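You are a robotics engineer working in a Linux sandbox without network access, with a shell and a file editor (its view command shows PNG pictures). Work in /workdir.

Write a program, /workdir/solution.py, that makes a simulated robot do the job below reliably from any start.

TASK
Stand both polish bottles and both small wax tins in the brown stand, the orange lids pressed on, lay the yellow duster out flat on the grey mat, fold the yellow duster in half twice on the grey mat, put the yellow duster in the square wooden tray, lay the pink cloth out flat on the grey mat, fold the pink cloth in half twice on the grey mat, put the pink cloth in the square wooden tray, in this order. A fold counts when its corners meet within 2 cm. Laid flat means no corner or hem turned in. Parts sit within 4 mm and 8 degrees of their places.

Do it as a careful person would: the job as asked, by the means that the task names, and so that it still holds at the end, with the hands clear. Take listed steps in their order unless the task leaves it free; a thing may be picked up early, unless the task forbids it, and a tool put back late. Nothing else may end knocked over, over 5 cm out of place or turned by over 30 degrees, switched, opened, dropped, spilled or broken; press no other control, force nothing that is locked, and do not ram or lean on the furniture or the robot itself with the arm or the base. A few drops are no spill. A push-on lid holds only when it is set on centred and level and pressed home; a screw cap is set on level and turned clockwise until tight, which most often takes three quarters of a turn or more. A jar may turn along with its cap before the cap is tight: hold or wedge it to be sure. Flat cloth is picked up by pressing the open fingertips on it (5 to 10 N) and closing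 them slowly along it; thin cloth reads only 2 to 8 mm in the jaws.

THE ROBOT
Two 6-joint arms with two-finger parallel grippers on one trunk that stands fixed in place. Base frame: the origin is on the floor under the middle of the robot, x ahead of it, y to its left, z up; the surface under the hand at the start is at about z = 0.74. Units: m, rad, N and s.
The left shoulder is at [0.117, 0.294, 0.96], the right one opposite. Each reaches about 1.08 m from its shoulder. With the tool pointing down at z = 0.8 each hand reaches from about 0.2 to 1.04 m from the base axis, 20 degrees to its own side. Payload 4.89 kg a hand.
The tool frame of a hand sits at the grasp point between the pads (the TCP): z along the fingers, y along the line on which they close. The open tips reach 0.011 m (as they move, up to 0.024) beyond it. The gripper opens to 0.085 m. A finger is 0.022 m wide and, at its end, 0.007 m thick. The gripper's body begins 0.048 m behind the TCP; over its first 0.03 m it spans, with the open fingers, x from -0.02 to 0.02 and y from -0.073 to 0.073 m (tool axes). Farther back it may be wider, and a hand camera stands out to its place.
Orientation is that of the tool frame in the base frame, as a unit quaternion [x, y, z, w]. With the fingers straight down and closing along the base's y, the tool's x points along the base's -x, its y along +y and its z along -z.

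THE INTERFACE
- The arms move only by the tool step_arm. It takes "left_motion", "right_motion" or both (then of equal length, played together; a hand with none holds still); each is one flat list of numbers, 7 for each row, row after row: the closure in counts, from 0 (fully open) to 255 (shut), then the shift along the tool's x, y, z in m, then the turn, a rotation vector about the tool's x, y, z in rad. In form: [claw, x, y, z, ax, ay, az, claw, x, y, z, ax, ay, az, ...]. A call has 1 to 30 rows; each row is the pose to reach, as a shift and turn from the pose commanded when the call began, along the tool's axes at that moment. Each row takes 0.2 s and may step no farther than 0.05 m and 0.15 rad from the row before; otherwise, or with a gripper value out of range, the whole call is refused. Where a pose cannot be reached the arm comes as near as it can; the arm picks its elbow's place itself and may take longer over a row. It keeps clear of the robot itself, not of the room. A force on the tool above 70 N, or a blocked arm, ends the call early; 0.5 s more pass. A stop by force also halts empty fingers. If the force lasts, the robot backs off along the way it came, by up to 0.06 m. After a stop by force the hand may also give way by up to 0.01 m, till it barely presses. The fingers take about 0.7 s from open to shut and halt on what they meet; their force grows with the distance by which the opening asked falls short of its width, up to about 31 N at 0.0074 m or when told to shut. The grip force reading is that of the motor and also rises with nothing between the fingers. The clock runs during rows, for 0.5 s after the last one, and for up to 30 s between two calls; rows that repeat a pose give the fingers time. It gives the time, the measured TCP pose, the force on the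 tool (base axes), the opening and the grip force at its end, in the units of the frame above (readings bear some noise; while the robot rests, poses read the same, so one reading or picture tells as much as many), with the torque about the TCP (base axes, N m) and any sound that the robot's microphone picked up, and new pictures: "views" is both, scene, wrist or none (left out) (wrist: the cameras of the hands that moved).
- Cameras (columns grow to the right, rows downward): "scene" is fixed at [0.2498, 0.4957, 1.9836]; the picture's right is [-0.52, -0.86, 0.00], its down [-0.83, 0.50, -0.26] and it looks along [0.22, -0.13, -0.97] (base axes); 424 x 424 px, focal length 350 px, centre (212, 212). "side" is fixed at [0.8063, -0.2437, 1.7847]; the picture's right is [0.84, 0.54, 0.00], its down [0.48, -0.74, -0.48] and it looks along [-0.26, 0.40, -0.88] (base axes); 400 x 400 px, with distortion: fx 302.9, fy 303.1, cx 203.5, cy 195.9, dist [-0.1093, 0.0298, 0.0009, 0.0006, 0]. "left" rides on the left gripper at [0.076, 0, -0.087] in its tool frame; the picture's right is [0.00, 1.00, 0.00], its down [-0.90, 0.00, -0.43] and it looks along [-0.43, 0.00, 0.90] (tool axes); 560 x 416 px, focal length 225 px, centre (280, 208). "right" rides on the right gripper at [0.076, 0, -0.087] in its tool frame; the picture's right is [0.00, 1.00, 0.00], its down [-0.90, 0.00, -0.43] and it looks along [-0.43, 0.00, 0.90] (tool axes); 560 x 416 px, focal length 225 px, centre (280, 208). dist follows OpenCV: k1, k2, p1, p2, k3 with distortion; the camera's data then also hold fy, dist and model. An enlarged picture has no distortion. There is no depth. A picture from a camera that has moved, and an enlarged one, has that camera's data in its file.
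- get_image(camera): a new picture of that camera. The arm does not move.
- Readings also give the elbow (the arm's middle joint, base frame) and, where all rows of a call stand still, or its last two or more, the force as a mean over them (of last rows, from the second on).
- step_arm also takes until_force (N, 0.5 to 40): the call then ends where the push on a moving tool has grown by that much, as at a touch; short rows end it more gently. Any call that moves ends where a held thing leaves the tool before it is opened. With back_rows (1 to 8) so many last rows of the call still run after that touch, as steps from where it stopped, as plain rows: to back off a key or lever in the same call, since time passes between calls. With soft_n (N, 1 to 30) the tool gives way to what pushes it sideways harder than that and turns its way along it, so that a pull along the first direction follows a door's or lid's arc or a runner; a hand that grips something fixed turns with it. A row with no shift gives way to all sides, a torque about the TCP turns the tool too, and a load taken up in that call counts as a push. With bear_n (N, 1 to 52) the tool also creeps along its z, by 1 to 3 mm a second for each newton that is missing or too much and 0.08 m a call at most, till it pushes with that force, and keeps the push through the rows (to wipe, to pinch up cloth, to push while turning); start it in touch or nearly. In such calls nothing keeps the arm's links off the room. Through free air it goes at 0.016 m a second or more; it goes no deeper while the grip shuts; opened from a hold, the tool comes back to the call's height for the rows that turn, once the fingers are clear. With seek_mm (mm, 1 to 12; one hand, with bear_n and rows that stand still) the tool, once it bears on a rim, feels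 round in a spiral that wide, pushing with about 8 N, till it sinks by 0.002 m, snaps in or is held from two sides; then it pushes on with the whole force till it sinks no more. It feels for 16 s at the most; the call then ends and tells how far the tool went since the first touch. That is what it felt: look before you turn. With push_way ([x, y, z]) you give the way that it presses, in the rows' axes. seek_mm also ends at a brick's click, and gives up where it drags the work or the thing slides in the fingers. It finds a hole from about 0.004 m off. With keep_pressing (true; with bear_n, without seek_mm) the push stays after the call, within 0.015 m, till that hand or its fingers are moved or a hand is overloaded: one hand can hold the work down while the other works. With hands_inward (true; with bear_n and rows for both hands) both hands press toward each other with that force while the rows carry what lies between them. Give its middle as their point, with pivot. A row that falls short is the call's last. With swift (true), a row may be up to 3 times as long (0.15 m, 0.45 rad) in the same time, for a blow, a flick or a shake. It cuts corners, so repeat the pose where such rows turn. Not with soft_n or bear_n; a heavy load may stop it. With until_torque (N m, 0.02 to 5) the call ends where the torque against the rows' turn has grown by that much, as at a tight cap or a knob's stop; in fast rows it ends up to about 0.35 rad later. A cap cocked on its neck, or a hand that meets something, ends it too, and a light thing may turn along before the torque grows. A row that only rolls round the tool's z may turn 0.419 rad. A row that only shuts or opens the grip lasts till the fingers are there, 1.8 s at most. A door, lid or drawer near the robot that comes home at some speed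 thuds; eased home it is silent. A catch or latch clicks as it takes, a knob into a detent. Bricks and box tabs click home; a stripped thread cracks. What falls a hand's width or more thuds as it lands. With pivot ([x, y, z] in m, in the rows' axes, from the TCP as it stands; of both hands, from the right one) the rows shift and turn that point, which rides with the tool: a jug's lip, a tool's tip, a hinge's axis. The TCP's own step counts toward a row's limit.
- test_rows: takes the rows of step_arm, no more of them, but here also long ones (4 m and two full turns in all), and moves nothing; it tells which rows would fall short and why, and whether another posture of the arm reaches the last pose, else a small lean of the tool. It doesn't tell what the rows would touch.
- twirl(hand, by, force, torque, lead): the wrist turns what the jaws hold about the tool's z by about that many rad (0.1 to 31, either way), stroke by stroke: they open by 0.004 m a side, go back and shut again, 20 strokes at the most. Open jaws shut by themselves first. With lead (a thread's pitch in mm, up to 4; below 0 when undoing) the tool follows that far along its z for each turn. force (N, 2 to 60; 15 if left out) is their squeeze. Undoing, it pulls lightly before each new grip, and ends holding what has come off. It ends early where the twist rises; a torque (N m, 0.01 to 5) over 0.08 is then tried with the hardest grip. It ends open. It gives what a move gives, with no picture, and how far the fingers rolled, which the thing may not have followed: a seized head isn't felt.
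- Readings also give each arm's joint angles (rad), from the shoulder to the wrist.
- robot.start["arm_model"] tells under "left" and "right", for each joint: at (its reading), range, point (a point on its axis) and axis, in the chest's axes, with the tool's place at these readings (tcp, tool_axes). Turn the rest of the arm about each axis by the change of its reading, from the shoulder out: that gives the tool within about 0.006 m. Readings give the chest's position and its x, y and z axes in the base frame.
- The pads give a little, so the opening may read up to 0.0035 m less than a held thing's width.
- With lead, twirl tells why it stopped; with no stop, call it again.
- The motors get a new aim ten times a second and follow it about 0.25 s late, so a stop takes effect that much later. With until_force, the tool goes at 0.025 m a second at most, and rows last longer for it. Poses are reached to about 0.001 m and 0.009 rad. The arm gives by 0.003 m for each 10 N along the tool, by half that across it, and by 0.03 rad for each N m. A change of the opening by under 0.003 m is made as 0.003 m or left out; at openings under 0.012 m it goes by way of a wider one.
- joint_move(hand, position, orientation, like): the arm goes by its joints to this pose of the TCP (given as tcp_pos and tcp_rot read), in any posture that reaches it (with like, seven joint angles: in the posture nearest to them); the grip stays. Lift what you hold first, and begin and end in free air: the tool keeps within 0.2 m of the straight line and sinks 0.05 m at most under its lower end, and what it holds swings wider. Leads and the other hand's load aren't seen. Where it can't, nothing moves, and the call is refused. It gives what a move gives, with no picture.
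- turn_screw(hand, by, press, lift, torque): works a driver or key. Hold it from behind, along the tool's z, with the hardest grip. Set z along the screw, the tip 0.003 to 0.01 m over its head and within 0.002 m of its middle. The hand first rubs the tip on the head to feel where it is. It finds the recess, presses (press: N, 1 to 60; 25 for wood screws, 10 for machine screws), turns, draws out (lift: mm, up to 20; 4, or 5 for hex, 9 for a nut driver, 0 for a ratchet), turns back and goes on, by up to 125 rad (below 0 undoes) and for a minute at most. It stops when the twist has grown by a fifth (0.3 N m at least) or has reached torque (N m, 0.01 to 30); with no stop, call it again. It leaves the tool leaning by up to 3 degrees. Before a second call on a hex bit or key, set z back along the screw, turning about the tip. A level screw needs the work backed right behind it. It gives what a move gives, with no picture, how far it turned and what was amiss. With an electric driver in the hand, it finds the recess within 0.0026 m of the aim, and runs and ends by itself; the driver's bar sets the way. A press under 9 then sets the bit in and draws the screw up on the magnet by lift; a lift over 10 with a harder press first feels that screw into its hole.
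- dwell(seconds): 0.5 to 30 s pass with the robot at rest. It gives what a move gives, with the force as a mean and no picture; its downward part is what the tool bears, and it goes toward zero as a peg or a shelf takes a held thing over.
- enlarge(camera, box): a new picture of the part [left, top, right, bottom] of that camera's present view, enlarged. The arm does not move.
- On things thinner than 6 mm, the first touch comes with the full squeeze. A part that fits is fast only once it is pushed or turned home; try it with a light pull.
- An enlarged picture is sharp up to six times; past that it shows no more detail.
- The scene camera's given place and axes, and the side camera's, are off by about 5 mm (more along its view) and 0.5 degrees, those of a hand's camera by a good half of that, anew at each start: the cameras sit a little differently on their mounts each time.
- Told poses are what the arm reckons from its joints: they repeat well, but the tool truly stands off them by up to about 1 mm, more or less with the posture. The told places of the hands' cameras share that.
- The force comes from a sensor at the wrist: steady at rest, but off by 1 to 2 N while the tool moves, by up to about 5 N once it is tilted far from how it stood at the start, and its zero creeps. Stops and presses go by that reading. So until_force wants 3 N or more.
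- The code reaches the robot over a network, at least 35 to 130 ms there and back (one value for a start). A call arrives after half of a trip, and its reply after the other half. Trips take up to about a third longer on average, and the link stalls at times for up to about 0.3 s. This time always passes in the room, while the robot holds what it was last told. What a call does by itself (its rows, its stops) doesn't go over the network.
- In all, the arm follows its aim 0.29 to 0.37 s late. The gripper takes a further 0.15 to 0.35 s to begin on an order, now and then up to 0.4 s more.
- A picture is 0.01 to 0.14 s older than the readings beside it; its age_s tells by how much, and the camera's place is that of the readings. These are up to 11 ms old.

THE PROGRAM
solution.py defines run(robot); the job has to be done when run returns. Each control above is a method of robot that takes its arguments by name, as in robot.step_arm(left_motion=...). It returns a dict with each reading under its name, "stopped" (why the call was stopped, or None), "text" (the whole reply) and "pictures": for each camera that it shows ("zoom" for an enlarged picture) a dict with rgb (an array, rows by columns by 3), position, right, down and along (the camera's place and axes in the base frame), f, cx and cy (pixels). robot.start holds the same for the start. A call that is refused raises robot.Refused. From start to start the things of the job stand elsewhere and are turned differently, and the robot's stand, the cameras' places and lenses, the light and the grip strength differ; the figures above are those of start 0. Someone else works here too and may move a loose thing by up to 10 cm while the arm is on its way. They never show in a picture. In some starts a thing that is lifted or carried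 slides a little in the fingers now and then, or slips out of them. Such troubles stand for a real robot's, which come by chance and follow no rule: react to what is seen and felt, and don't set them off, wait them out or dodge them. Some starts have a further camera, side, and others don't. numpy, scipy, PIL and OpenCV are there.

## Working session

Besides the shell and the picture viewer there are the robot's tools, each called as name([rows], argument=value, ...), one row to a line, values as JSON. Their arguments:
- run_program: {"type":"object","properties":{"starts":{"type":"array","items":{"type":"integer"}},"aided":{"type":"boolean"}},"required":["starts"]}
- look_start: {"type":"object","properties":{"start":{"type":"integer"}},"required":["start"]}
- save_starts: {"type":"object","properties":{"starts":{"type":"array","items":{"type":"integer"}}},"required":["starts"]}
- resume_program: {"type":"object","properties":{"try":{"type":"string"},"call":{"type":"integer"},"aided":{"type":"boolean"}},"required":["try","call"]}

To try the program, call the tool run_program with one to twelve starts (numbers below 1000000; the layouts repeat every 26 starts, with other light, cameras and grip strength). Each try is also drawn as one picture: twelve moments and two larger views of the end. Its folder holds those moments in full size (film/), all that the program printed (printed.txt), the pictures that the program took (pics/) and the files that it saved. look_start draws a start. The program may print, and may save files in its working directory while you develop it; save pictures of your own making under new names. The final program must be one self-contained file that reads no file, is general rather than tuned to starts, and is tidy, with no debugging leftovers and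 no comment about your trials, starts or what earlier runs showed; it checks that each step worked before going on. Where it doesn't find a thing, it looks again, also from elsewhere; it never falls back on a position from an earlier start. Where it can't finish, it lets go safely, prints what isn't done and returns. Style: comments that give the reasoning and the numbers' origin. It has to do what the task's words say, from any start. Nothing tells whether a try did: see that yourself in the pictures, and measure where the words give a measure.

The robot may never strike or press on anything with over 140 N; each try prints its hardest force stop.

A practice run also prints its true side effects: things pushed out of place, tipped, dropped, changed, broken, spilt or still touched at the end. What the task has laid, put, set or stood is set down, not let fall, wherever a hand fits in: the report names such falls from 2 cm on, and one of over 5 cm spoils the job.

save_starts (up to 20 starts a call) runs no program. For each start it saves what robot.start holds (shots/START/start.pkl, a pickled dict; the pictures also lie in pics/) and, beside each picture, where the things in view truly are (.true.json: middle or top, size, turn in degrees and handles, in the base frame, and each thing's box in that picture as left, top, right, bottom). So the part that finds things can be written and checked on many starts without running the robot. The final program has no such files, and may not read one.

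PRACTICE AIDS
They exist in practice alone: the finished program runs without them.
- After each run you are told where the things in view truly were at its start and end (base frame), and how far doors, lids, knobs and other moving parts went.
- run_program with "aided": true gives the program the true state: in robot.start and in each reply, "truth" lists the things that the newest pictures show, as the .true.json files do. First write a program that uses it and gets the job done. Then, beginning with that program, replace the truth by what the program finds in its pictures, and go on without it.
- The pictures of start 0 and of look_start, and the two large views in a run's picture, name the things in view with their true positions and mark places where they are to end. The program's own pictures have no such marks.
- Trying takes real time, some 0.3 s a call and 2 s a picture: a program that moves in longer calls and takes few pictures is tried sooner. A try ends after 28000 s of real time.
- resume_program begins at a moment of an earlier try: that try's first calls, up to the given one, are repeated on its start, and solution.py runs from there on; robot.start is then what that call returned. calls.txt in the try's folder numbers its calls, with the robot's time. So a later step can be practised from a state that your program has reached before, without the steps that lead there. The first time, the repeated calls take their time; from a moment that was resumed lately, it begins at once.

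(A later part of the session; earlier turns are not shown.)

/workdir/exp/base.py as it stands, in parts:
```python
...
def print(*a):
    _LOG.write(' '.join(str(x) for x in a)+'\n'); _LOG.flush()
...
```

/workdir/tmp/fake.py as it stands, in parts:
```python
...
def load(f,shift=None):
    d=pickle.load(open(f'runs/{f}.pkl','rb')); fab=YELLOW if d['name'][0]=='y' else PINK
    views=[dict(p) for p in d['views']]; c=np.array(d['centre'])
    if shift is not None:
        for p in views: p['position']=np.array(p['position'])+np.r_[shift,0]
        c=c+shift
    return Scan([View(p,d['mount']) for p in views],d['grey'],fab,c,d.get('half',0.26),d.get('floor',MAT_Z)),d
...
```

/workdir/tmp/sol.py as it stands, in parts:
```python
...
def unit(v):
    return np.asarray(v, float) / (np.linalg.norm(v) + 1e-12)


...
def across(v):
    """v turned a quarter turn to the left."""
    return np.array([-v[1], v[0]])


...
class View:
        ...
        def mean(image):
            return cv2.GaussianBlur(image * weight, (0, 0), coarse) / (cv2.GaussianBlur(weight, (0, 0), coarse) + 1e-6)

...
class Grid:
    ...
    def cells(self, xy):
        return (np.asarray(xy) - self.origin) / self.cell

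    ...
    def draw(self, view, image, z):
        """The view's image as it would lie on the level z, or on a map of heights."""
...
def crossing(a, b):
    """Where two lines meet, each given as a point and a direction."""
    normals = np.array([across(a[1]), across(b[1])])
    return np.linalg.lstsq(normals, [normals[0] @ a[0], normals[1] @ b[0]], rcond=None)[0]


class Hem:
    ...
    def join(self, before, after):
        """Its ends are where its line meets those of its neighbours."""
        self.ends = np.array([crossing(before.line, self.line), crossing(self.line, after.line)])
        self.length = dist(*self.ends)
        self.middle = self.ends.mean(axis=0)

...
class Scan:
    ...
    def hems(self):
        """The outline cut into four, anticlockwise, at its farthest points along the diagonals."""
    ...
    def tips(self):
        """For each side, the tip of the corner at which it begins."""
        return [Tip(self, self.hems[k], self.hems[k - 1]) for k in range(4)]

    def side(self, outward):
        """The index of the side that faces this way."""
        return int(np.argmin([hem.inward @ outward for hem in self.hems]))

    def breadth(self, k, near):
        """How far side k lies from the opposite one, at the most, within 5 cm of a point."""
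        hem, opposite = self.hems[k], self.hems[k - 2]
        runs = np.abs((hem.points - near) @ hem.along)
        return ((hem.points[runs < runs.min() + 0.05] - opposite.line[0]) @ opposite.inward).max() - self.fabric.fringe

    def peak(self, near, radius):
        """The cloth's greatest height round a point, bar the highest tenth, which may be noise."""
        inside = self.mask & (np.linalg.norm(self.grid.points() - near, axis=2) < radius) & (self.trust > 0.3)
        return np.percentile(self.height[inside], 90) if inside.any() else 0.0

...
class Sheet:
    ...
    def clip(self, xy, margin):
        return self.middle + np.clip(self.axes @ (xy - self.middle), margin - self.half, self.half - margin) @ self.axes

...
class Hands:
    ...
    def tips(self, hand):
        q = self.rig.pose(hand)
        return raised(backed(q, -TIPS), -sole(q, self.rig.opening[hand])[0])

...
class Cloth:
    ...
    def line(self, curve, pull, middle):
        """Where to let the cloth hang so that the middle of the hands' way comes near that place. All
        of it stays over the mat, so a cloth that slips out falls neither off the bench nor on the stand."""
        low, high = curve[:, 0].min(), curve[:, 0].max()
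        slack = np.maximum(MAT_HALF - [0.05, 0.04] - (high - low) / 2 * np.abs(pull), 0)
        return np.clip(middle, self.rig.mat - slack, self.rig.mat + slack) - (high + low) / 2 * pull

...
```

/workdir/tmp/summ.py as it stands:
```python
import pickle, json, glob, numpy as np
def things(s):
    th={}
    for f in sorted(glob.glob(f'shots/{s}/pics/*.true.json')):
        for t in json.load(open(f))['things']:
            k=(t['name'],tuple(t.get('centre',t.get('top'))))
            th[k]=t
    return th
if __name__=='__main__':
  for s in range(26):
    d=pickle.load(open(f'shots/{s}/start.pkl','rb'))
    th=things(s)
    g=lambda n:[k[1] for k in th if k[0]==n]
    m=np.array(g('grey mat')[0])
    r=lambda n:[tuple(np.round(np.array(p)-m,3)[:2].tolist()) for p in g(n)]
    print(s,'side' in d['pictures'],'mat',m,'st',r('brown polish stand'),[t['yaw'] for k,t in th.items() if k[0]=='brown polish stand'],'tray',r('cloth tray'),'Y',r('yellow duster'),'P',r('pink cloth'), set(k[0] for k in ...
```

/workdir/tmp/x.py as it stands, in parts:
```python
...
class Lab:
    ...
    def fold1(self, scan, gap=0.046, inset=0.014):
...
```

View /workdir/tmp/m2.png

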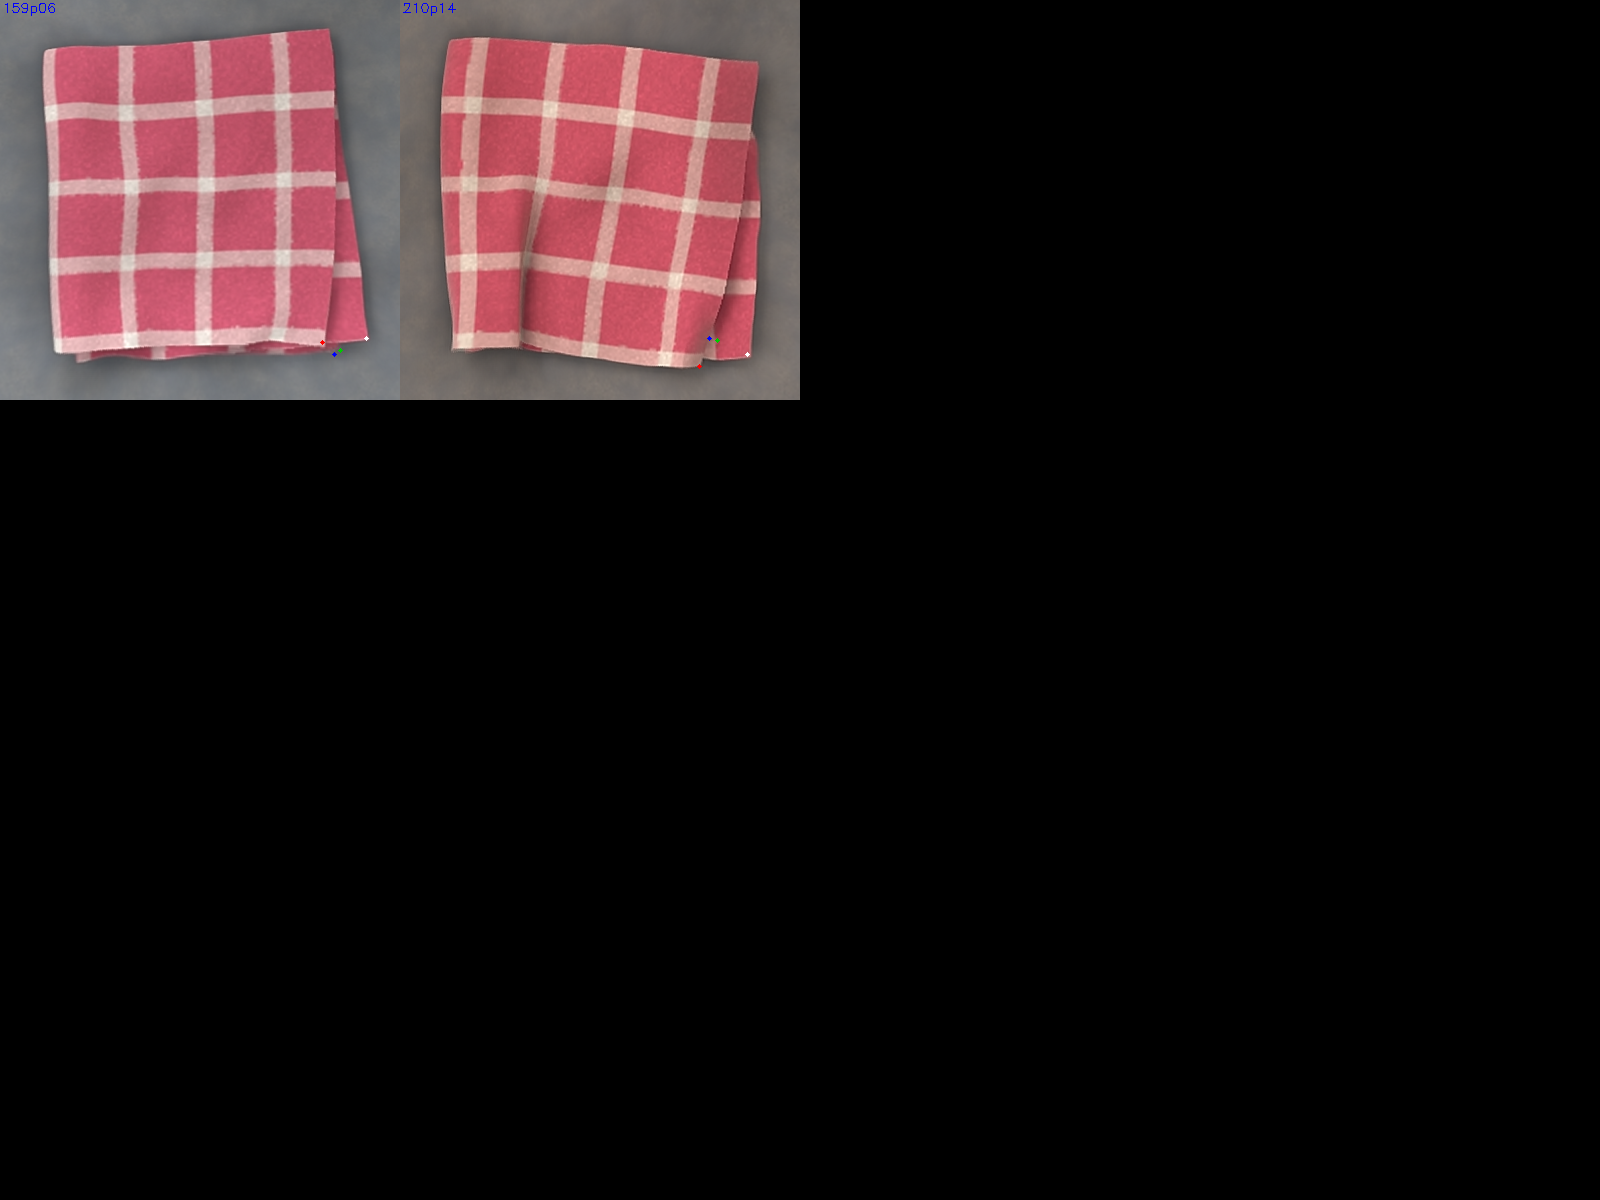

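View /workdir/tmp/m.png

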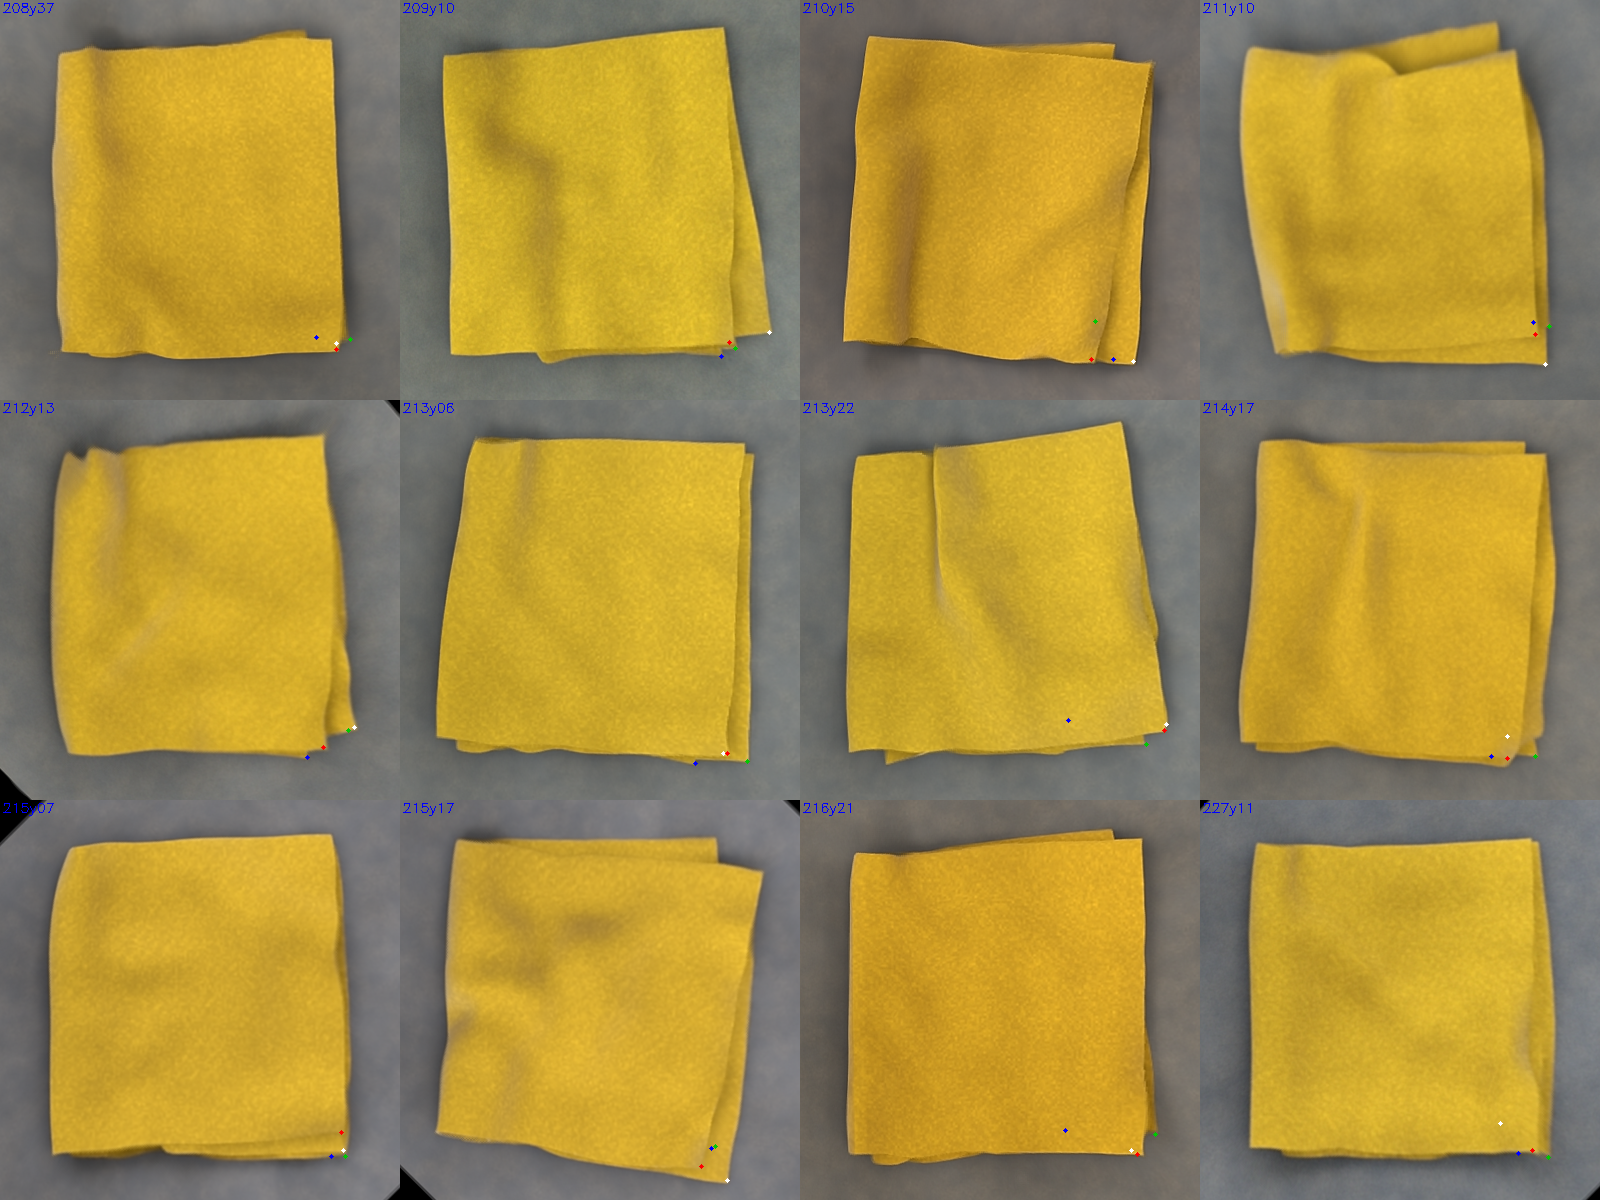

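```bash
cd /workdir; export PYTHONPATH=$PYTHONPATH:tmp; cat > tmp/t45.py <<'E'
from fake import *
D=sorted(pickle.load(open('tmp/fold0.pkl','rb'))+pickle.load(open('tmp/fold1.pkl','rb')),key=lambda o:o['f'])
for o in D:
    if o['order'] is None or o['act']=='FOLD1': continue
    sc=o['scan']; c=o['c'][o['order']]; m=c[:,:2].mean(0); u=o['u']
    k2=sc.side(u); v=across(u)*np.sign((m-sc.middle)@across(u)); k1=sc.side(v)
    crown=sc.hems[k2-2]; spine=sc.hems[k1-2]
    U=(c[:,:2]-crown.line[0])@crown.inward*1000; Vv=(c[:,:2]-spine.line[0])@spine.inward*1000
    xy=np.linalg.norm(c[:,None,:2]-c[:,:2],axis=2).max()*1000
    k=k1 if (k1-k2)%4==1 else k2; corner=sc.hems[k].ends[0]
    level=np.median(sc.height[sc.mask])
    print(o['f'][9:12],o['f'][-3:],o['act'].ljust(6),'%.2f'%o['tip'],'xy %2d'%xy,'U',' '.join('%3d'%x for x in U),'S %3d'%(sc.breadth(k2,corner)*1000),' sum14 %3d sum23 %3d'%(U[0]+U[3],U[1]+U[2]),' V',' '.join('%3d'%x for x in Vv),'W %3d'%(sc.breadth(k1,corner)*1000),'lvl %2d pk %2d %2d'%(level*1000,(sc.peak(corner,0.04)-level)*1000,(sc.peak(sc.middle,0.2)-level)*1000), 'z',' '.join('%2d'%x for x in (c[:,2]-o['floor'])*1000))
E
python3 tmp/t45.py
```

```text
158 y11 FOLD2  0.85 xy 49 U 122 147 168 163 S 164  sum14 285 sum23 315  V 158 156 148 159 W 157 lvl  7 pk  2  6 z  1  2  1 11
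159 p06 FOLD2  1.10 xy 22 U 141 144 157 135 S 157  sum14 277 sum23 302  V 163 161 156 156 W 159 lvl  8 pk  4  6 z  1  2  9 14
159 y06 FOLD2  1.10 xy 22 U 127 141 149 139 S 149  sum14 267 sum23 290  V 155 157 149 156 W 156 lvl  8 pk  0  4 z  1  1  5  7
159 y07 SHIFT  1.10 xy 21 U 128 141 149 139 S 150  sum14 268 sum23 291  V 157 158 149 156 W 156 lvl  8 pk  0  4 z  1  1  5  7
159 y08 STOW   1.10 xy  7 U 141 142 146 141 S 147  sum14 283 sum23 289  V 154 159 153 158 W 159 lvl  6 pk  2  3 z  1  2  6  7
160 y10 FOLD2  1.10 xy 31 U 130 144 160 132 S 159  sum14 263 sum23 305  V 162 162 155 147 W 161 lvl  7 pk  7  8 z  1  1  1 19
160 y11 SHIFT  1.10 xy 30 U 129 142 158 131 S 157  sum14 261 sum23 301  V 162 162 155 147 W 160 lvl  6 pk  7  7 z  1  1  1 20
160 y12 STOW   1.10 xy 24 U 137 146 154 130 S 153  sum14 268 sum23 301  V 162 162 154 146 W 159 lvl  6 pk  5  6 z  1  1  1 20
163 y08 FOLD2  1.10 xy 17 U 138 150 150 140 S 150  sum14 279 sum23 300  V 158 157 154 141 W 158 lvl 12 pk  4  5 z  1  1  3 22
163 y09 SHIFT  1.10 xy 18 U 135 145 147 137 S 144  sum14 273 sum23 292  V 160 158 157 142 W 157 lvl  9 pk  4  9 z  1  1  3 23
163 y10 STOWx  1.10 xy 17 U 136 146 147 137 S 144  sum14 273 sum23 293  V 159 158 155 142 W 157 lvl  9 pk  3  6 z  1  2  3 23
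163 y11 STOWx  1.10 xy 25 U 127 138 139 123 S 138  sum14 250 sum23 277  V 159 158 155 137 W 158 lvl 10 pk  6  9 z  1  2  3 22
163 y12 STOW   1.10 xy 29 U 149 152 154 125 S 153  sum14 275 sum23 307  V 157 158 156 148 W 158 lvl  8 pk  3 11 z  1  3  5 22
166 y15 FOLD2  0.60 xy 37 U 123 145 152 144 S 150  sum14 268 sum23 298  V 164 148 148 132 W 163 lvl  7 pk 15  7 z  1  1  8 26
167 y19 FOLD2  1.10 xy 26 U 137 127 153 133 S 154  sum14 270 sum23 280  V 164 144 150 156 W 161 lvl  8 pk  5  5 z  1  5  1 17
167 y20 SHIFT  1.10 xy 26 U 139 127 152 132 S 154  sum14 272 sum23 279  V 164 144 151 157 W 163 lvl  7 pk  8  6 z  1  5  1 17
174 y11 FOLD2  1.10 xy 38 U 129 135 165 138 S 164  sum14 267 sum23 300  V 152 155 139 158 W 157 lvl  8 pk  1  4 z  3  8  4 10
175 y06 FOLD2  1.10 xy 43 U 119 141 149 132 S 149  sum14 251 sum23 290  V 177 159 146 154 W 176 lvl  9 pk -2  8 z  1  1  4  9
175 y13 FOLD2  1.10 xy 11 U 137 145 148 137 S 148  sum14 274 sum23 293  V 154 159 151 152 W 158 lvl 14 pk -4  4 z  1  1  3 10
175 y14 SHIFT  1.10 xy 11 U 140 147 149 138 S 148  sum14 279 sum23 297  V 157 162 155 155 W 161 lvl 11 pk  0  6 z  1  1  4 11
176 y09 FOLD2  0.85 xy 26 U 125 148 151 145 S 150  sum14 271 sum23 299  V 154 158 152 158 W 156 lvl  9 pk 10  7 z  4  2 13 13
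176 y10 SHIFT  0.85 xy 26 U 127 152 152 148 S 152  sum14 275 sum23 305  V 160 158 154 159 W 159 lvl  8 pk  4  6 z -1  1  6  6
176 y11 STOW   0.85 xy  8 U 140 148 148 146 S 147  sum14 286 sum23 296  V 157 160 155 158 W 158 lvl  6 pk  7  5 z  1  3  9  9
179 y07 FOLD2  1.10 xy 18 U 128 147 141 143 S 147  sum14 271 sum23 288  V 156 157 151 154 W 157 lvl  8 pk  4  6 z  1  1  3  4
179 y08 SHIFT  1.10 xy 17 U 130 147 143 142 S 148  sum14 272 sum23 290  V 153 154 148 151 W 154 lvl  9 pk  3  6 z  1  1  3  4
179 y09 STOW   1.10 xy  8 U 139 146 143 142 S 146  sum14 281 sum23 289  V 154 158 150 155 W 157 lvl  7 pk  8  8 z  1  3  4  7
183 y08 FOLD2  1.10 xy 25 U 132 142 145 119 S 144  sum14 252 sum23 288  V 164 157 154 154 W 162 lvl 10 pk  4 11 z  2  4  8 17
183 y09 SHIFT  1.10 xy 23 U 147 154 156 134 S 158  sum14 281 sum23 311  V 162 155 150 151 W 159 lvl  8 pk  3 10 z  2  4  7 18
183 y10 SHIFT  1.10 xy 22 U 145 154 155 134 S 156  sum14 279 sum23 310  V 163 155 151 152 W 161 lvl  8 pk  2  9 z  2  4  8 19
183 y11 STOWx  1.10 xy 23 U 145 152 153 131 S 154  sum14 276 sum23 306  V 166 158 155 153 W 163 lvl  8 pk  3 10 z  2  4  8 19
183 y12 STOWx  1.10 xy 28 U 144 151 152 123 S 152  sum14 267 sum23 303  V 162 154 150 147 W 161 lvl  8 pk  4 12 z  2  4 10 18
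183 y13 STOW   1.10 xy 47 U 152 158 160 120 S 159  sum14 273 sum23 318  V 160 152 141 118 W 159 lvl  8 pk  2 12 z  4  7 13 17
208 y37 FOLD2  0.85 xy 17 U 127 144 137 137 S 141  sum14 265 sum23 282  V 151 153 155 158 W 158 lvl  9 pk  7 14 z  1  1  4 16
208 y38 SHIFT  0.85 xy 17 U 127 144 138 138 S 142  sum14 265 sum23 282  V 150 152 154 156 W 156 lvl  8 pk  8 12 z  1  1  4 16
208 y39 ALIGN  0.85 xy 13 U 127 140 133 134 S 139  sum14 262 sum23 274  V 155 157 157 159 W 159 lvl  7 pk 11 11 z  1  1  5 18
209 y10 FOLD2  0.85 xy 26 U 131 139 156 136 S 155  sum14 268 sum23 295  V 163 160 154 157 W 161 lvl  8 pk  4 10 z  6  9  1 10
209 y11 SHIFT  0.85 xy 26 U 131 138 156 137 S 156  sum14 269 sum23 295  V 163 160 154 156 W 161 lvl  8 pk  6  6 z  6  9  1  9
209 y12 ALIGN  0.85 xy 25 U 132 138 155 136 S 155  sum14 269 sum23 294  V 165 161 155 155 W 161 lvl  7 pk  4  8 z  6  9  1 10
210 p14 FOLD2  0.60 xy 24 U 130 134 149 125 S 154  sum14 256 sum23 284  V 141 142 147 155 W 155 lvl  9 pk  3  9 z  1  2 15  7
210 p15 SHIFT  0.60 xy 24 U 130 134 148 124 S 154  sum14 255 sum23 282  V 148 148 156 162 W 159 lvl  7 pk  6  6 z  1  2 16  7
210 p16 ALIGNx 0.60 xy 27 U 134 137 151 124 S 155  sum14 258 sum23 288  V 150 150 157 163 W 160 lvl  7 pk  3  8 z  1  2 16  6
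210 p17 ALIGNx 0.60 xy 29 U 139 143 157 128 S 159  sum14 267 sum23 300  V 148 149 155 158 W 156 lvl  9 pk  0  7 z  1  2 16  6
210 p18 ALIGN  0.60 xy 34 U 137 141 156 123 S 157  sum14 261 sum23 297  V 157 157 164 148 W 164 lvl 10 pk -2  9 z  1  3 14  8
210 y15 FOLD2  0.60 xy 27 U 134 124 144 123 S 146  sum14 258 sum23 269  V 155 137 156 156 W 157 lvl  9 pk  7 14 z  1  5 10 18
210 y16 SHIFT  0.60 xy 27 U 137 126 146 126 S 148  sum14 263 sum23 273  V 157 137 158 157 W 158 lvl  9 pk  6 12 z  1  5 10 17
210 y17 ALIGN  0.60 xy 23 U 141 131 148 125 S 148  sum14 267 sum23 279  V 159 139 157 156 W 157 lvl  8 pk  4  7 z  1  6 13 16
210 y18 STOW   0.60 xy 26 U 144 128 143 118 S 143  sum14 263 sum23 272  V 160 142 157 155 W 158 lvl  8 pk  6  6 z  1  6 13 17
211 y10 FOLD2  1.10 xy 21 U 126 134 128 126 S 138  sum14 253 sum23 262  V 151 154 173 157 W 171 lvl  9 pk  1  9 z  1  1  4  8
211 y11 SHIFT  1.10 xy 20 U 131 139 134 132 S 141  sum14 264 sum23 273  V 151 152 171 156 W 169 lvl  8 pk  1  8 z  1  1  4  8
211 y12 ALIGN  1.10 xy 20 U 134 141 137 128 S 142  sum14 262 sum23 279  V 152 155 172 158 W 171 lvl  8 pk  2 11 z  1  1  4  8
212 y13 FOLD2  1.10 xy 27 U 125 146 149 133 S 148  sum14 259 sum23 295  V 161 149 148 157 W 160 lvl 10 pk  2 13 z  1  8 12 16
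212 y14 SHIFT  1.10 xy 28 U 125 145 149 133 S 146  sum14 259 sum23 295  V 161 148 148 156 W 154 lvl  8 pk  4 10 z  1  8 11 17
212 y15 ALIGN  1.10 xy 28 U 126 146 149 135 S 146  sum14 262 sum23 296  V 161 149 147 156 W 154 lvl  8 pk  3 15 z  1  7 10 17
213 y06 FOLD2  0.85 xy 26 U 134 159 147 149 S 158  sum14 283 sum23 307  V 160 159 155 155 W 159 lvl  7 pk  1  5 z  1  1  4  5
213 y07 SHIFT  0.85 xy 25 U 136 161 148 151 S 160  sum14 287 sum23 310  V 161 159 155 156 W 158 lvl  7 pk  1  6 z  1  1  4  5
213 y08 ALIGNx 0.85 xy 28 U 142 165 152 137 S 164  sum14 279 sum23 318  V 159 157 153 158 W 157 lvl  7 pk  0  4 z  1  1  4  4
213 y09 ALIGN  0.85 xy 35 U 141 160 149 125 S 159  sum14 267 sum23 309  V 158 157 154 161 W 160 lvl  8 pk  0  8 z  1  1  4  4
213 y22 FOLD2  0.85 xy 49 U 110 149 159 158 S 158  sum14 269 sum23 309  V 142 159 150 153 W 157 lvl  9 pk  3  6 z  1  1  5  5
213 y23 SHIFT  0.85 xy 49 U 111 150 161 160 S 159  sum14 272 sum23 311  V 144 159 151 154 W 157 lvl  8 pk  3  6 z  1  1  5  5
213 y24 ALIGNx 0.85 xy 47 U 111 148 158 154 S 157  sum14 265 sum23 307  V 144 161 153 156 W 159 lvl  9 pk  2  6 z  1  1  8  7
213 y25 ALIGN  0.85 xy 43 U 109 142 152 143 S 151  sum14 252 sum23 294  V 142 158 148 156 W 157 lvl  9 pk  2  6 z  1  1 11  6
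213 y26 SHIFT  0.85 xy 43 U 107 141 150 142 S 150  sum14 249 sum23 292  V 143 158 148 157 W 157 lvl  9 pk  2  6 z  1  1 11  5
213 y27 SHIFT  0.85 xy 42 U 111 145 153 144 S 153  sum14 255 sum23 299  V 143 159 149 157 W 156 lvl  9 pk  2  7 z  1  1 12  7
213 y28 SHIFT  0.85 xy 42 U 114 148 156 146 S 155  sum14 260 sum23 304  V 144 159 150 157 W 158 lvl  9 pk  1  8 z  1  1 13  7
214 y17 FOLD2  0.85 xy 22 U 126 148 133 134 S 149  sum14 261 sum23 281  V 156 156 146 157 W 159 lvl  8 pk  4  6 z  1  1  4  7
214 y18 SHIFT  0.85 xy 23 U 126 149 134 135 S 149  sum14 261 sum23 283  V 155 155 145 156 W 159 lvl  8 pk  3  6 z  1  1  4  7
214 y19 ALIGN  0.85 xy 19 U 132 151 135 134 S 151  sum14 266 sum23 287  V 155 156 145 158 W 158 lvl  7 pk  6  7 z  1  1  4  7
215 y07 FOLD2  1.10 xy 13 U 140 147 146 145 S 149  sum14 286 sum23 293  V 160 161 158 148 W 160 lvl  8 pk  2  6 z  1  1  7  8
215 y08 SHIFT  1.10 xy 12 U 141 149 145 144 S 149  sum14 285 sum23 295  V 156 154 153 144 W 158 lvl  7 pk  3  5 z  1  1  7  9
215 y09 ALIGN  1.10 xy 14 U 144 151 143 141 S 152  sum14 285 sum23 295  V 159 158 155 146 W 159 lvl  7 pk  4  7 z  1  1  7 10
215 y17 FOLD2  1.10 xy 18 U 134 136 142 129 S 147  sum14 264 sum23 279  V 154 153 170 163 W 170 lvl  9 pk  3 10 z  1  2  1  8
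215 y18 SHIFT  1.10 xy 18 U 135 138 145 132 S 148  sum14 267 sum23 283  V 155 154 171 164 W 170 lvl  8 pk  3  9 z  1  2  1  8
215 y19 ALIGNx 1.10 xy 24 U 138 141 151 130 S 150  sum14 269 sum23 293  V 156 154 167 154 W 166 lvl 11 pk  0  8 z  1  2  1  8
215 y20 ALIGNx 1.10 xy 24 U 136 139 149 128 S 149  sum14 265 sum23 288  V 157 155 166 152 W 166 lvl 11 pk  0  8 z  1  2  1  8
215 y21 ALIGN  1.10 xy 20 U 136 139 146 128 S 146  sum14 264 sum23 285  V 157 156 166 155 W 165 lvl  9 pk  2 12 z  1  2  3  9
216 y21 FOLD2  0.85 xy 45 U 107 152 140 143 S 151  sum14 251 sum23 293  V 147 154 161 163 W 162 lvl  8 pk  5  6 z  1  2  5 16
216 y22 SHIFT  0.85 xy 44 U 108 153 141 144 S 151  sum14 253 sum23 295  V 146 152 159 162 W 161 lvl  7 pk  6  6 z  1  1  5 17
216 y23 ALIGN  0.85 xy 40 U 109 149 137 140 S 148  sum14 249 sum23 286  V 148 153 160 162 W 165 lvl  7 pk  7  6 z  1  1  5 18
227 y11 FOLD2  1.10 xy 29 U 132 147 123 139 S 150  sum14 272 sum23 271  V 155 158 140 154 W 154 lvl  7 pk  9  8 z  1  4  4 19
227 y12 SHIFT  1.10 xy 29 U 135 149 125 140 S 150  sum14 276 sum23 275  V 156 158 140 155 W 156 lvl  7 pk 10  8 z  1  4  4 21
227 y13 ALIGN  1.10 xy 33 U 138 152 123 138 S 151  sum14 276 sum23 276  V 157 159 139 155 W 157 lvl  7 pk 11  8 z  1  4  4 20
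231 y09 FOLD2  1.10 xy 23 U 133 121 141 126 S 142  sum14 260 sum23 262  V 157 144 156 150 W 158 lvl  8 pk  5 11 z  1  4 14  8
231 y10 SHIFT  1.10 xy 24 U 127 116 136 123 S 140  sum14 250 sum23 252  V 160 146 159 150 W 161 lvl  7 pk  8  8 z  1  4 12  8
231 y11 ALIGN  1.10 xy 23 U 128 116 135 121 S 140  sum14 250 sum23 251  V 161 145 158 152 W 164 lvl  7 pk  5  8 z  1  4 14  8
231 y24 FOLD2  1.10 xy 37 U 137 131 144 108 S 143  sum14 245 sum23 275  V 155 145 155 146 W 157 lvl  9 pk  8 11 z  1 11 19  8
231 y25 SHIFT  1.10 xy 37 U 136 129 143 107 S 144  sum14 244 sum23 273  V 157 147 156 146 W 162 lvl  8 pk  9  8 z  1 11 19  8
231 y26 ALIGN  1.10 xy 37 U 135 128 142 106 S 142  sum14 241 sum23 270  V 157 147 156 146 W 159 lvl  7 pk 11  9 z  1 11 20  8
```

```bash
cd /workdir; export PYTHONPATH=$PYTHONPATH:tmp; cat > tmp/t46.py <<'E'
from fake import *
def shade(sc):
    z=cv2.GaussianBlur(np.maximum(sc.height,0).astype('f4'),(0,0),2)+sc.floor
    rgb=np.mean([sc.grid.draw(v,cv2.GaussianBlur(v.rgb.astype('f4'),(0,0),0.6),z) for v in sc.views],axis=0)
    red,green=np.log(rgb[...,0]+5),np.log(rgb[...,1]+5)
    pale=green-red
    inner=cv2.erode(sc.mask.astype('u1'),np.ones((9,9),'u1'))>0
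    k=0
    if sc.fabric.name[0]=='p':
        k=np.polyfit(pale[inner],red[inner],1)[0]
    return (red-k*pale).astype('f4'),k
def profile(sc,sh,hem,end,sense,a=0.010,b=0.06):
    along=hem.along*sense
    runs=np.arange(a,b,0.001); depths=np.arange(-0.008,0.045,0.0005); slopes=np.arange(-0.3,0.301,0.025)
    out=[];ins=[]
    for s in slopes:
        d=depths[:,None]+s*(runs-runs.mean())
        pts=end+runs[None,:,None]*along+d[...,None]*hem.inward
        f=lambda im,p: cv2.remap(im,sc.grid.cells(p).astype('f4'),None,cv2.INTER_LINEAR)
        drop=f(sh,pts+0.001*hem.inward)-f(sh,pts-0.001*hem.inward)
        out.append(np.clip(drop,-0.1,CAP).mean(1))
    return depths,slopes,np.array(out),runs.mean()
CAP=0.12
def topline(sc,sh,hem,end,sense,thr,a,b):
    depths,slopes,S,mid=profile(sc,sh,hem,end,sense,a,b)
    best=S.max(0); pk=[i for i in range(len(best)) if best[i]>=best[max(0,i-6):i+7].max() and best[i]>thr]
    i=pk[-1] if pk else int(np.argmax(best)); s=slopes[S[:,i].argmax()]
    return (end+mid*sense*hem.along+depths[i]*hem.inward, unit(sense*hem.along+s*hem.inward)),best[i],(best[i+8:].max() if i+8<len(best) else 0)
def top(sc,k,thr=0.04,a=0.01,b=0.06):
    sh,kk=shade(sc); hem,bef=sc.hems[k],sc.hems[k-1]; end=hem.ends[0]
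    l1=topline(sc,sh,hem,end,1,thr,a,b); l2=topline(sc,sh,bef,end,-1,thr,a,b)
    return crossing(l1[0],l2[0]),l1,l2,kk,sh
if __name__=='__main__':
  D=sorted(pickle.load(open('tmp/fold0.pkl','rb'))+pickle.load(open('tmp/fold1.pkl','rb')),key=lambda o:o['f'])
  E=[]
  for o in D:
    if o['order'] is None or o['act'] not in ('FOLD2','STOW','ALIGN'): continue
    sc=o['scan']; c=o['c'][o['order']]; m=c[:,:2].mean(0); u=o['u']
    k2=sc.side(u); v=across(u)*np.sign((m-sc.middle)@across(u)); k1=sc.side(v)
    k=k1 if (k1-k2)%4==1 else k2
    p,l1,l2,kk,sh=top(sc,k)
    e=(p-c[3,:2])@np.array([u,v]).T*1000; E.append(e)
    t=sc.tips[k]
    print(o['f'][9:12],o['f'][-3:],o['act'].ljust(6),'err %3d %3d'%tuple(e),'z %2d'%((c[3,2]-o['floor'])*1000),'scores %.3f/%.3f %.3f/%.3f'%(l1[1],l1[2],l2[1],l2[2]),'k %.2f'%kk,'off %3d %3d'%tuple((sc.hems[k].ends[0]-p)@np.array([u,v]).T*1000),'tip h %2d s %2d'%(t.height*1000,t.short*1000), 'pk %2d'%(1000*sc.peak(p-0.008*(u+v),0.012)))
  print(np.median(np.abs(E),axis=0))
E
time python3 tmp/t46.py
```

```text
158 y11 FOLD2  err   0  -1 z 11 scores 0.120/0.058 0.120/0.047 k 0.00 off   4   0 tip h 12 s  2 pk  9
159 p06 FOLD2  err   0   2 z 14 scores 0.120/0.028 0.120/0.111 k 0.15 off  25   2 tip h  7 s  4 pk 12
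159 y06 FOLD2  err   0   0 z  7 scores 0.111/0.020 0.117/0.067 k 0.00 off  12  -1 tip h  5 s  6 pk  7
159 y08 STOW   err   0  -1 z  7 scores 0.080/0.023 0.120/0.035 k 0.00 off   4   1 tip h  6 s  2 pk  8
160 y10 FOLD2  err  27   6 z 19 scores 0.120/0.043 0.093/0.031 k 0.00 off   2   7 tip h  0 s  6 pk  9
160 y12 STOW   err  10  -9 z 20 scores 0.085/0.020 0.052/0.039 k 0.00 off  12   0 tip h  1 s -18 pk 12
163 y08 FOLD2  err   7  -5 z 22 scores 0.120/0.044 0.043/0.026 k 0.00 off   1  22 tip h  1 s  1 pk  9
163 y12 STOW   err   3   6 z 22 scores 0.099/0.019 0.101/0.055 k 0.00 off  24   5 tip h  2 s -1 pk 14
166 y15 FOLD2  err   5   6 z 26 scores 0.096/0.040 0.082/0.047 k 0.00 off   1  28 tip h  8 s -2 pk 23
167 y19 FOLD2  err   3  -3 z 17 scores 0.109/0.042 0.095/0.032 k 0.00 off  22   8 tip h  0 s  9 pk 14
174 y11 FOLD2  err   2 -15 z 10 scores 0.120/0.036 0.052/0.038 k 0.00 off  27  15 tip h  6 s  1 pk 10
175 y06 FOLD2  err  -6   2 z  9 scores 0.114/0.044 0.058/0.042 k 0.00 off  25  26 tip h  2 s  0 pk 10
175 y13 FOLD2  err   0   5 z 10 scores 0.120/0.069 0.095/0.023 k 0.00 off   8  -1 tip h  0 s -2 pk 10
176 y09 FOLD2  err   3  -1 z 13 scores 0.120/0.053 0.120/0.035 k 0.00 off   3  -1 tip h 14 s  1 pk 20
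176 y11 STOW   err   0   0 z  9 scores 0.120/0.028 0.120/0.028 k 0.00 off   2  -1 tip h  5 s -1 pk 15
179 y07 FOLD2  err   5   0 z  4 scores 0.120/0.043 0.108/0.092 k 0.00 off  -2   3 tip h  0 s -2 pk 11
179 y09 STOW   err   0   0 z  7 scores 0.120/0.036 0.120/0.030 k 0.00 off   0   1 tip h  3 s -1 pk 13
183 y08 FOLD2  err  -1   0 z 17 scores 0.114/0.027 0.090/0.031 k 0.00 off  24   5 tip h  3 s  5 pk 16
183 y13 STOW   err  30  -9 z 17 scores 0.090/0.038 0.054/0.006 k 0.00 off   8  46 tip h  7 s  7 pk  8
208 y37 FOLD2  err   2  -1 z 16 scores 0.120/0.036 0.120/0.039 k 0.00 off   2   2 tip h 12 s  2 pk 17
208 y39 ALIGN  err   0  -1 z 18 scores 0.120/0.033 0.120/0.041 k 0.00 off   4   0 tip h 13 s  2 pk 18
209 y10 FOLD2  err   0  -1 z 10 scores 0.103/0.029 0.109/0.035 k 0.00 off  23   5 tip h  2 s  6 pk 14
209 y12 ALIGN  err   0   0 z 10 scores 0.095/0.035 0.118/0.038 k 0.00 off  22   7 tip h  4 s  7 pk 13
210 p14 FOLD2  err  -1  -1 z  7 scores 0.107/0.061 0.045/0.035 k 0.15 off  30   5 tip h 14 s  3 pk 14
210 p18 ALIGN  err  -3  15 z  8 scores 0.120/0.036 0.064/0.033 k 0.14 off  43  -1 tip h 11 s  2 pk 14
210 y15 FOLD2  err   2   0 z 18 scores 0.120/0.041 0.077/0.038 k 0.00 off  19   3 tip h  7 s  1 pk 16
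210 y17 ALIGN  err   3   0 z 16 scores 0.120/0.042 0.093/0.025 k 0.00 off  18   2 tip h 11 s  2 pk 13
210 y18 STOW   err   2   1 z 17 scores 0.109/0.039 0.110/0.024 k 0.00 off  21   2 tip h  6 s -1 pk 15
211 y10 FOLD2  err   0   0 z  8 scores 0.066/0.024 0.105/0.040 k 0.00 off   8  14 tip h  3 s  0 pk 10
211 y12 ALIGN  err   0   0 z  8 scores 0.045/0.021 0.101/0.031 k 0.00 off  15  13 tip h  3 s  1 pk 11
212 y13 FOLD2  err   0   2 z 16 scores 0.106/0.040 0.111/0.058 k 0.00 off  15   0 tip h 14 s  9 pk 12
212 y15 ALIGN  err   0   0 z 17 scores 0.100/0.024 0.092/0.051 k 0.00 off  13  -3 tip h 14 s  3 pk 14
213 y06 FOLD2  err  -1   1 z  5 scores 0.118/0.030 0.120/0.033 k 0.00 off  11   1 tip h  3 s  3 pk  9
213 y09 ALIGN  err   0  -3 z  4 scores 0.096/0.030 0.096/0.072 k 0.00 off  34  10 tip h  1 s  0 pk 10
213 y22 FOLD2  err   0  -1 z  5 scores 0.120/0.048 0.119/0.051 k 0.00 off   2   6 tip h  6 s  4 pk 10
213 y25 ALIGN  err   0   1 z  6 scores 0.118/0.027 0.105/0.056 k 0.00 off  14   1 tip h  9 s  6 pk 10
214 y17 FOLD2  err   4   2 z  7 scores 0.113/0.029 0.109/0.075 k 0.00 off  10   1 tip h  2 s  2 pk 13
214 y19 ALIGN  err   4  -1 z  7 scores 0.116/0.026 0.120/0.056 k 0.00 off  14   1 tip h  2 s  1 pk 16
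215 y07 FOLD2  err   1  -1 z  8 scores 0.062/0.032 0.120/0.041 k 0.00 off   4  15 tip h  1 s  2 pk 10
215 y09 ALIGN  err   0   0 z 10 scores 0.110/0.023 0.117/0.040 k 0.00 off  12  12 tip h  0 s  2 pk 13
215 y17 FOLD2  err  -2   4 z  8 scores 0.092/0.012 0.120/0.052 k 0.00 off  17   3 tip h  0 s  0 pk 13
215 y21 ALIGN  err  -2   8 z  9 scores 0.089/0.030 0.120/0.068 k 0.00 off  24  -1 tip h  5 s  0 pk 12
216 y21 FOLD2  err   4  -1 z 16 scores 0.120/0.038 0.120/0.027 k 0.00 off   3  -2 tip h 17 s  5 pk 15
216 y23 ALIGN  err   1   1 z 18 scores 0.120/0.032 0.120/0.042 k 0.00 off   6   0 tip h 17 s  6 pk 16
227 y11 FOLD2  err   6   0 z 19 scores 0.120/0.048 0.120/0.074 k 0.00 off   5   0 tip h  9 s  0 pk 17
227 y13 ALIGN  err   0   1 z 20 scores 0.120/0.043 0.101/0.051 k 0.00 off  15   0 tip h  3 s  0 pk 19
231 y09 FOLD2  err  -5   1 z  8 scores 0.084/0.033 0.073/0.017 k 0.00 off  19   5 tip h 15 s  1 pk 14
231 y11 ALIGN  err  -2   8 z  8 scores 0.074/0.026 0.120/0.078 k 0.00 off  18  -3 tip h 13 s  0 pk 13
231 y24 FOLD2  err  20   8 z  8 scores 0.059/0.038 0.120/0.032 k 0.00 off  15   3 tip h 19 s  0 pk 18
231 y26 ALIGN  err   6  11 z  8 scores 0.058/0.045 0.120/0.044 k 0.00 off  27   2 tip h 21 s  0 pk 17
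[2.3354 1.6493]
real	0m3.773s
user	0m2.869s
sys	0m0.789s
```

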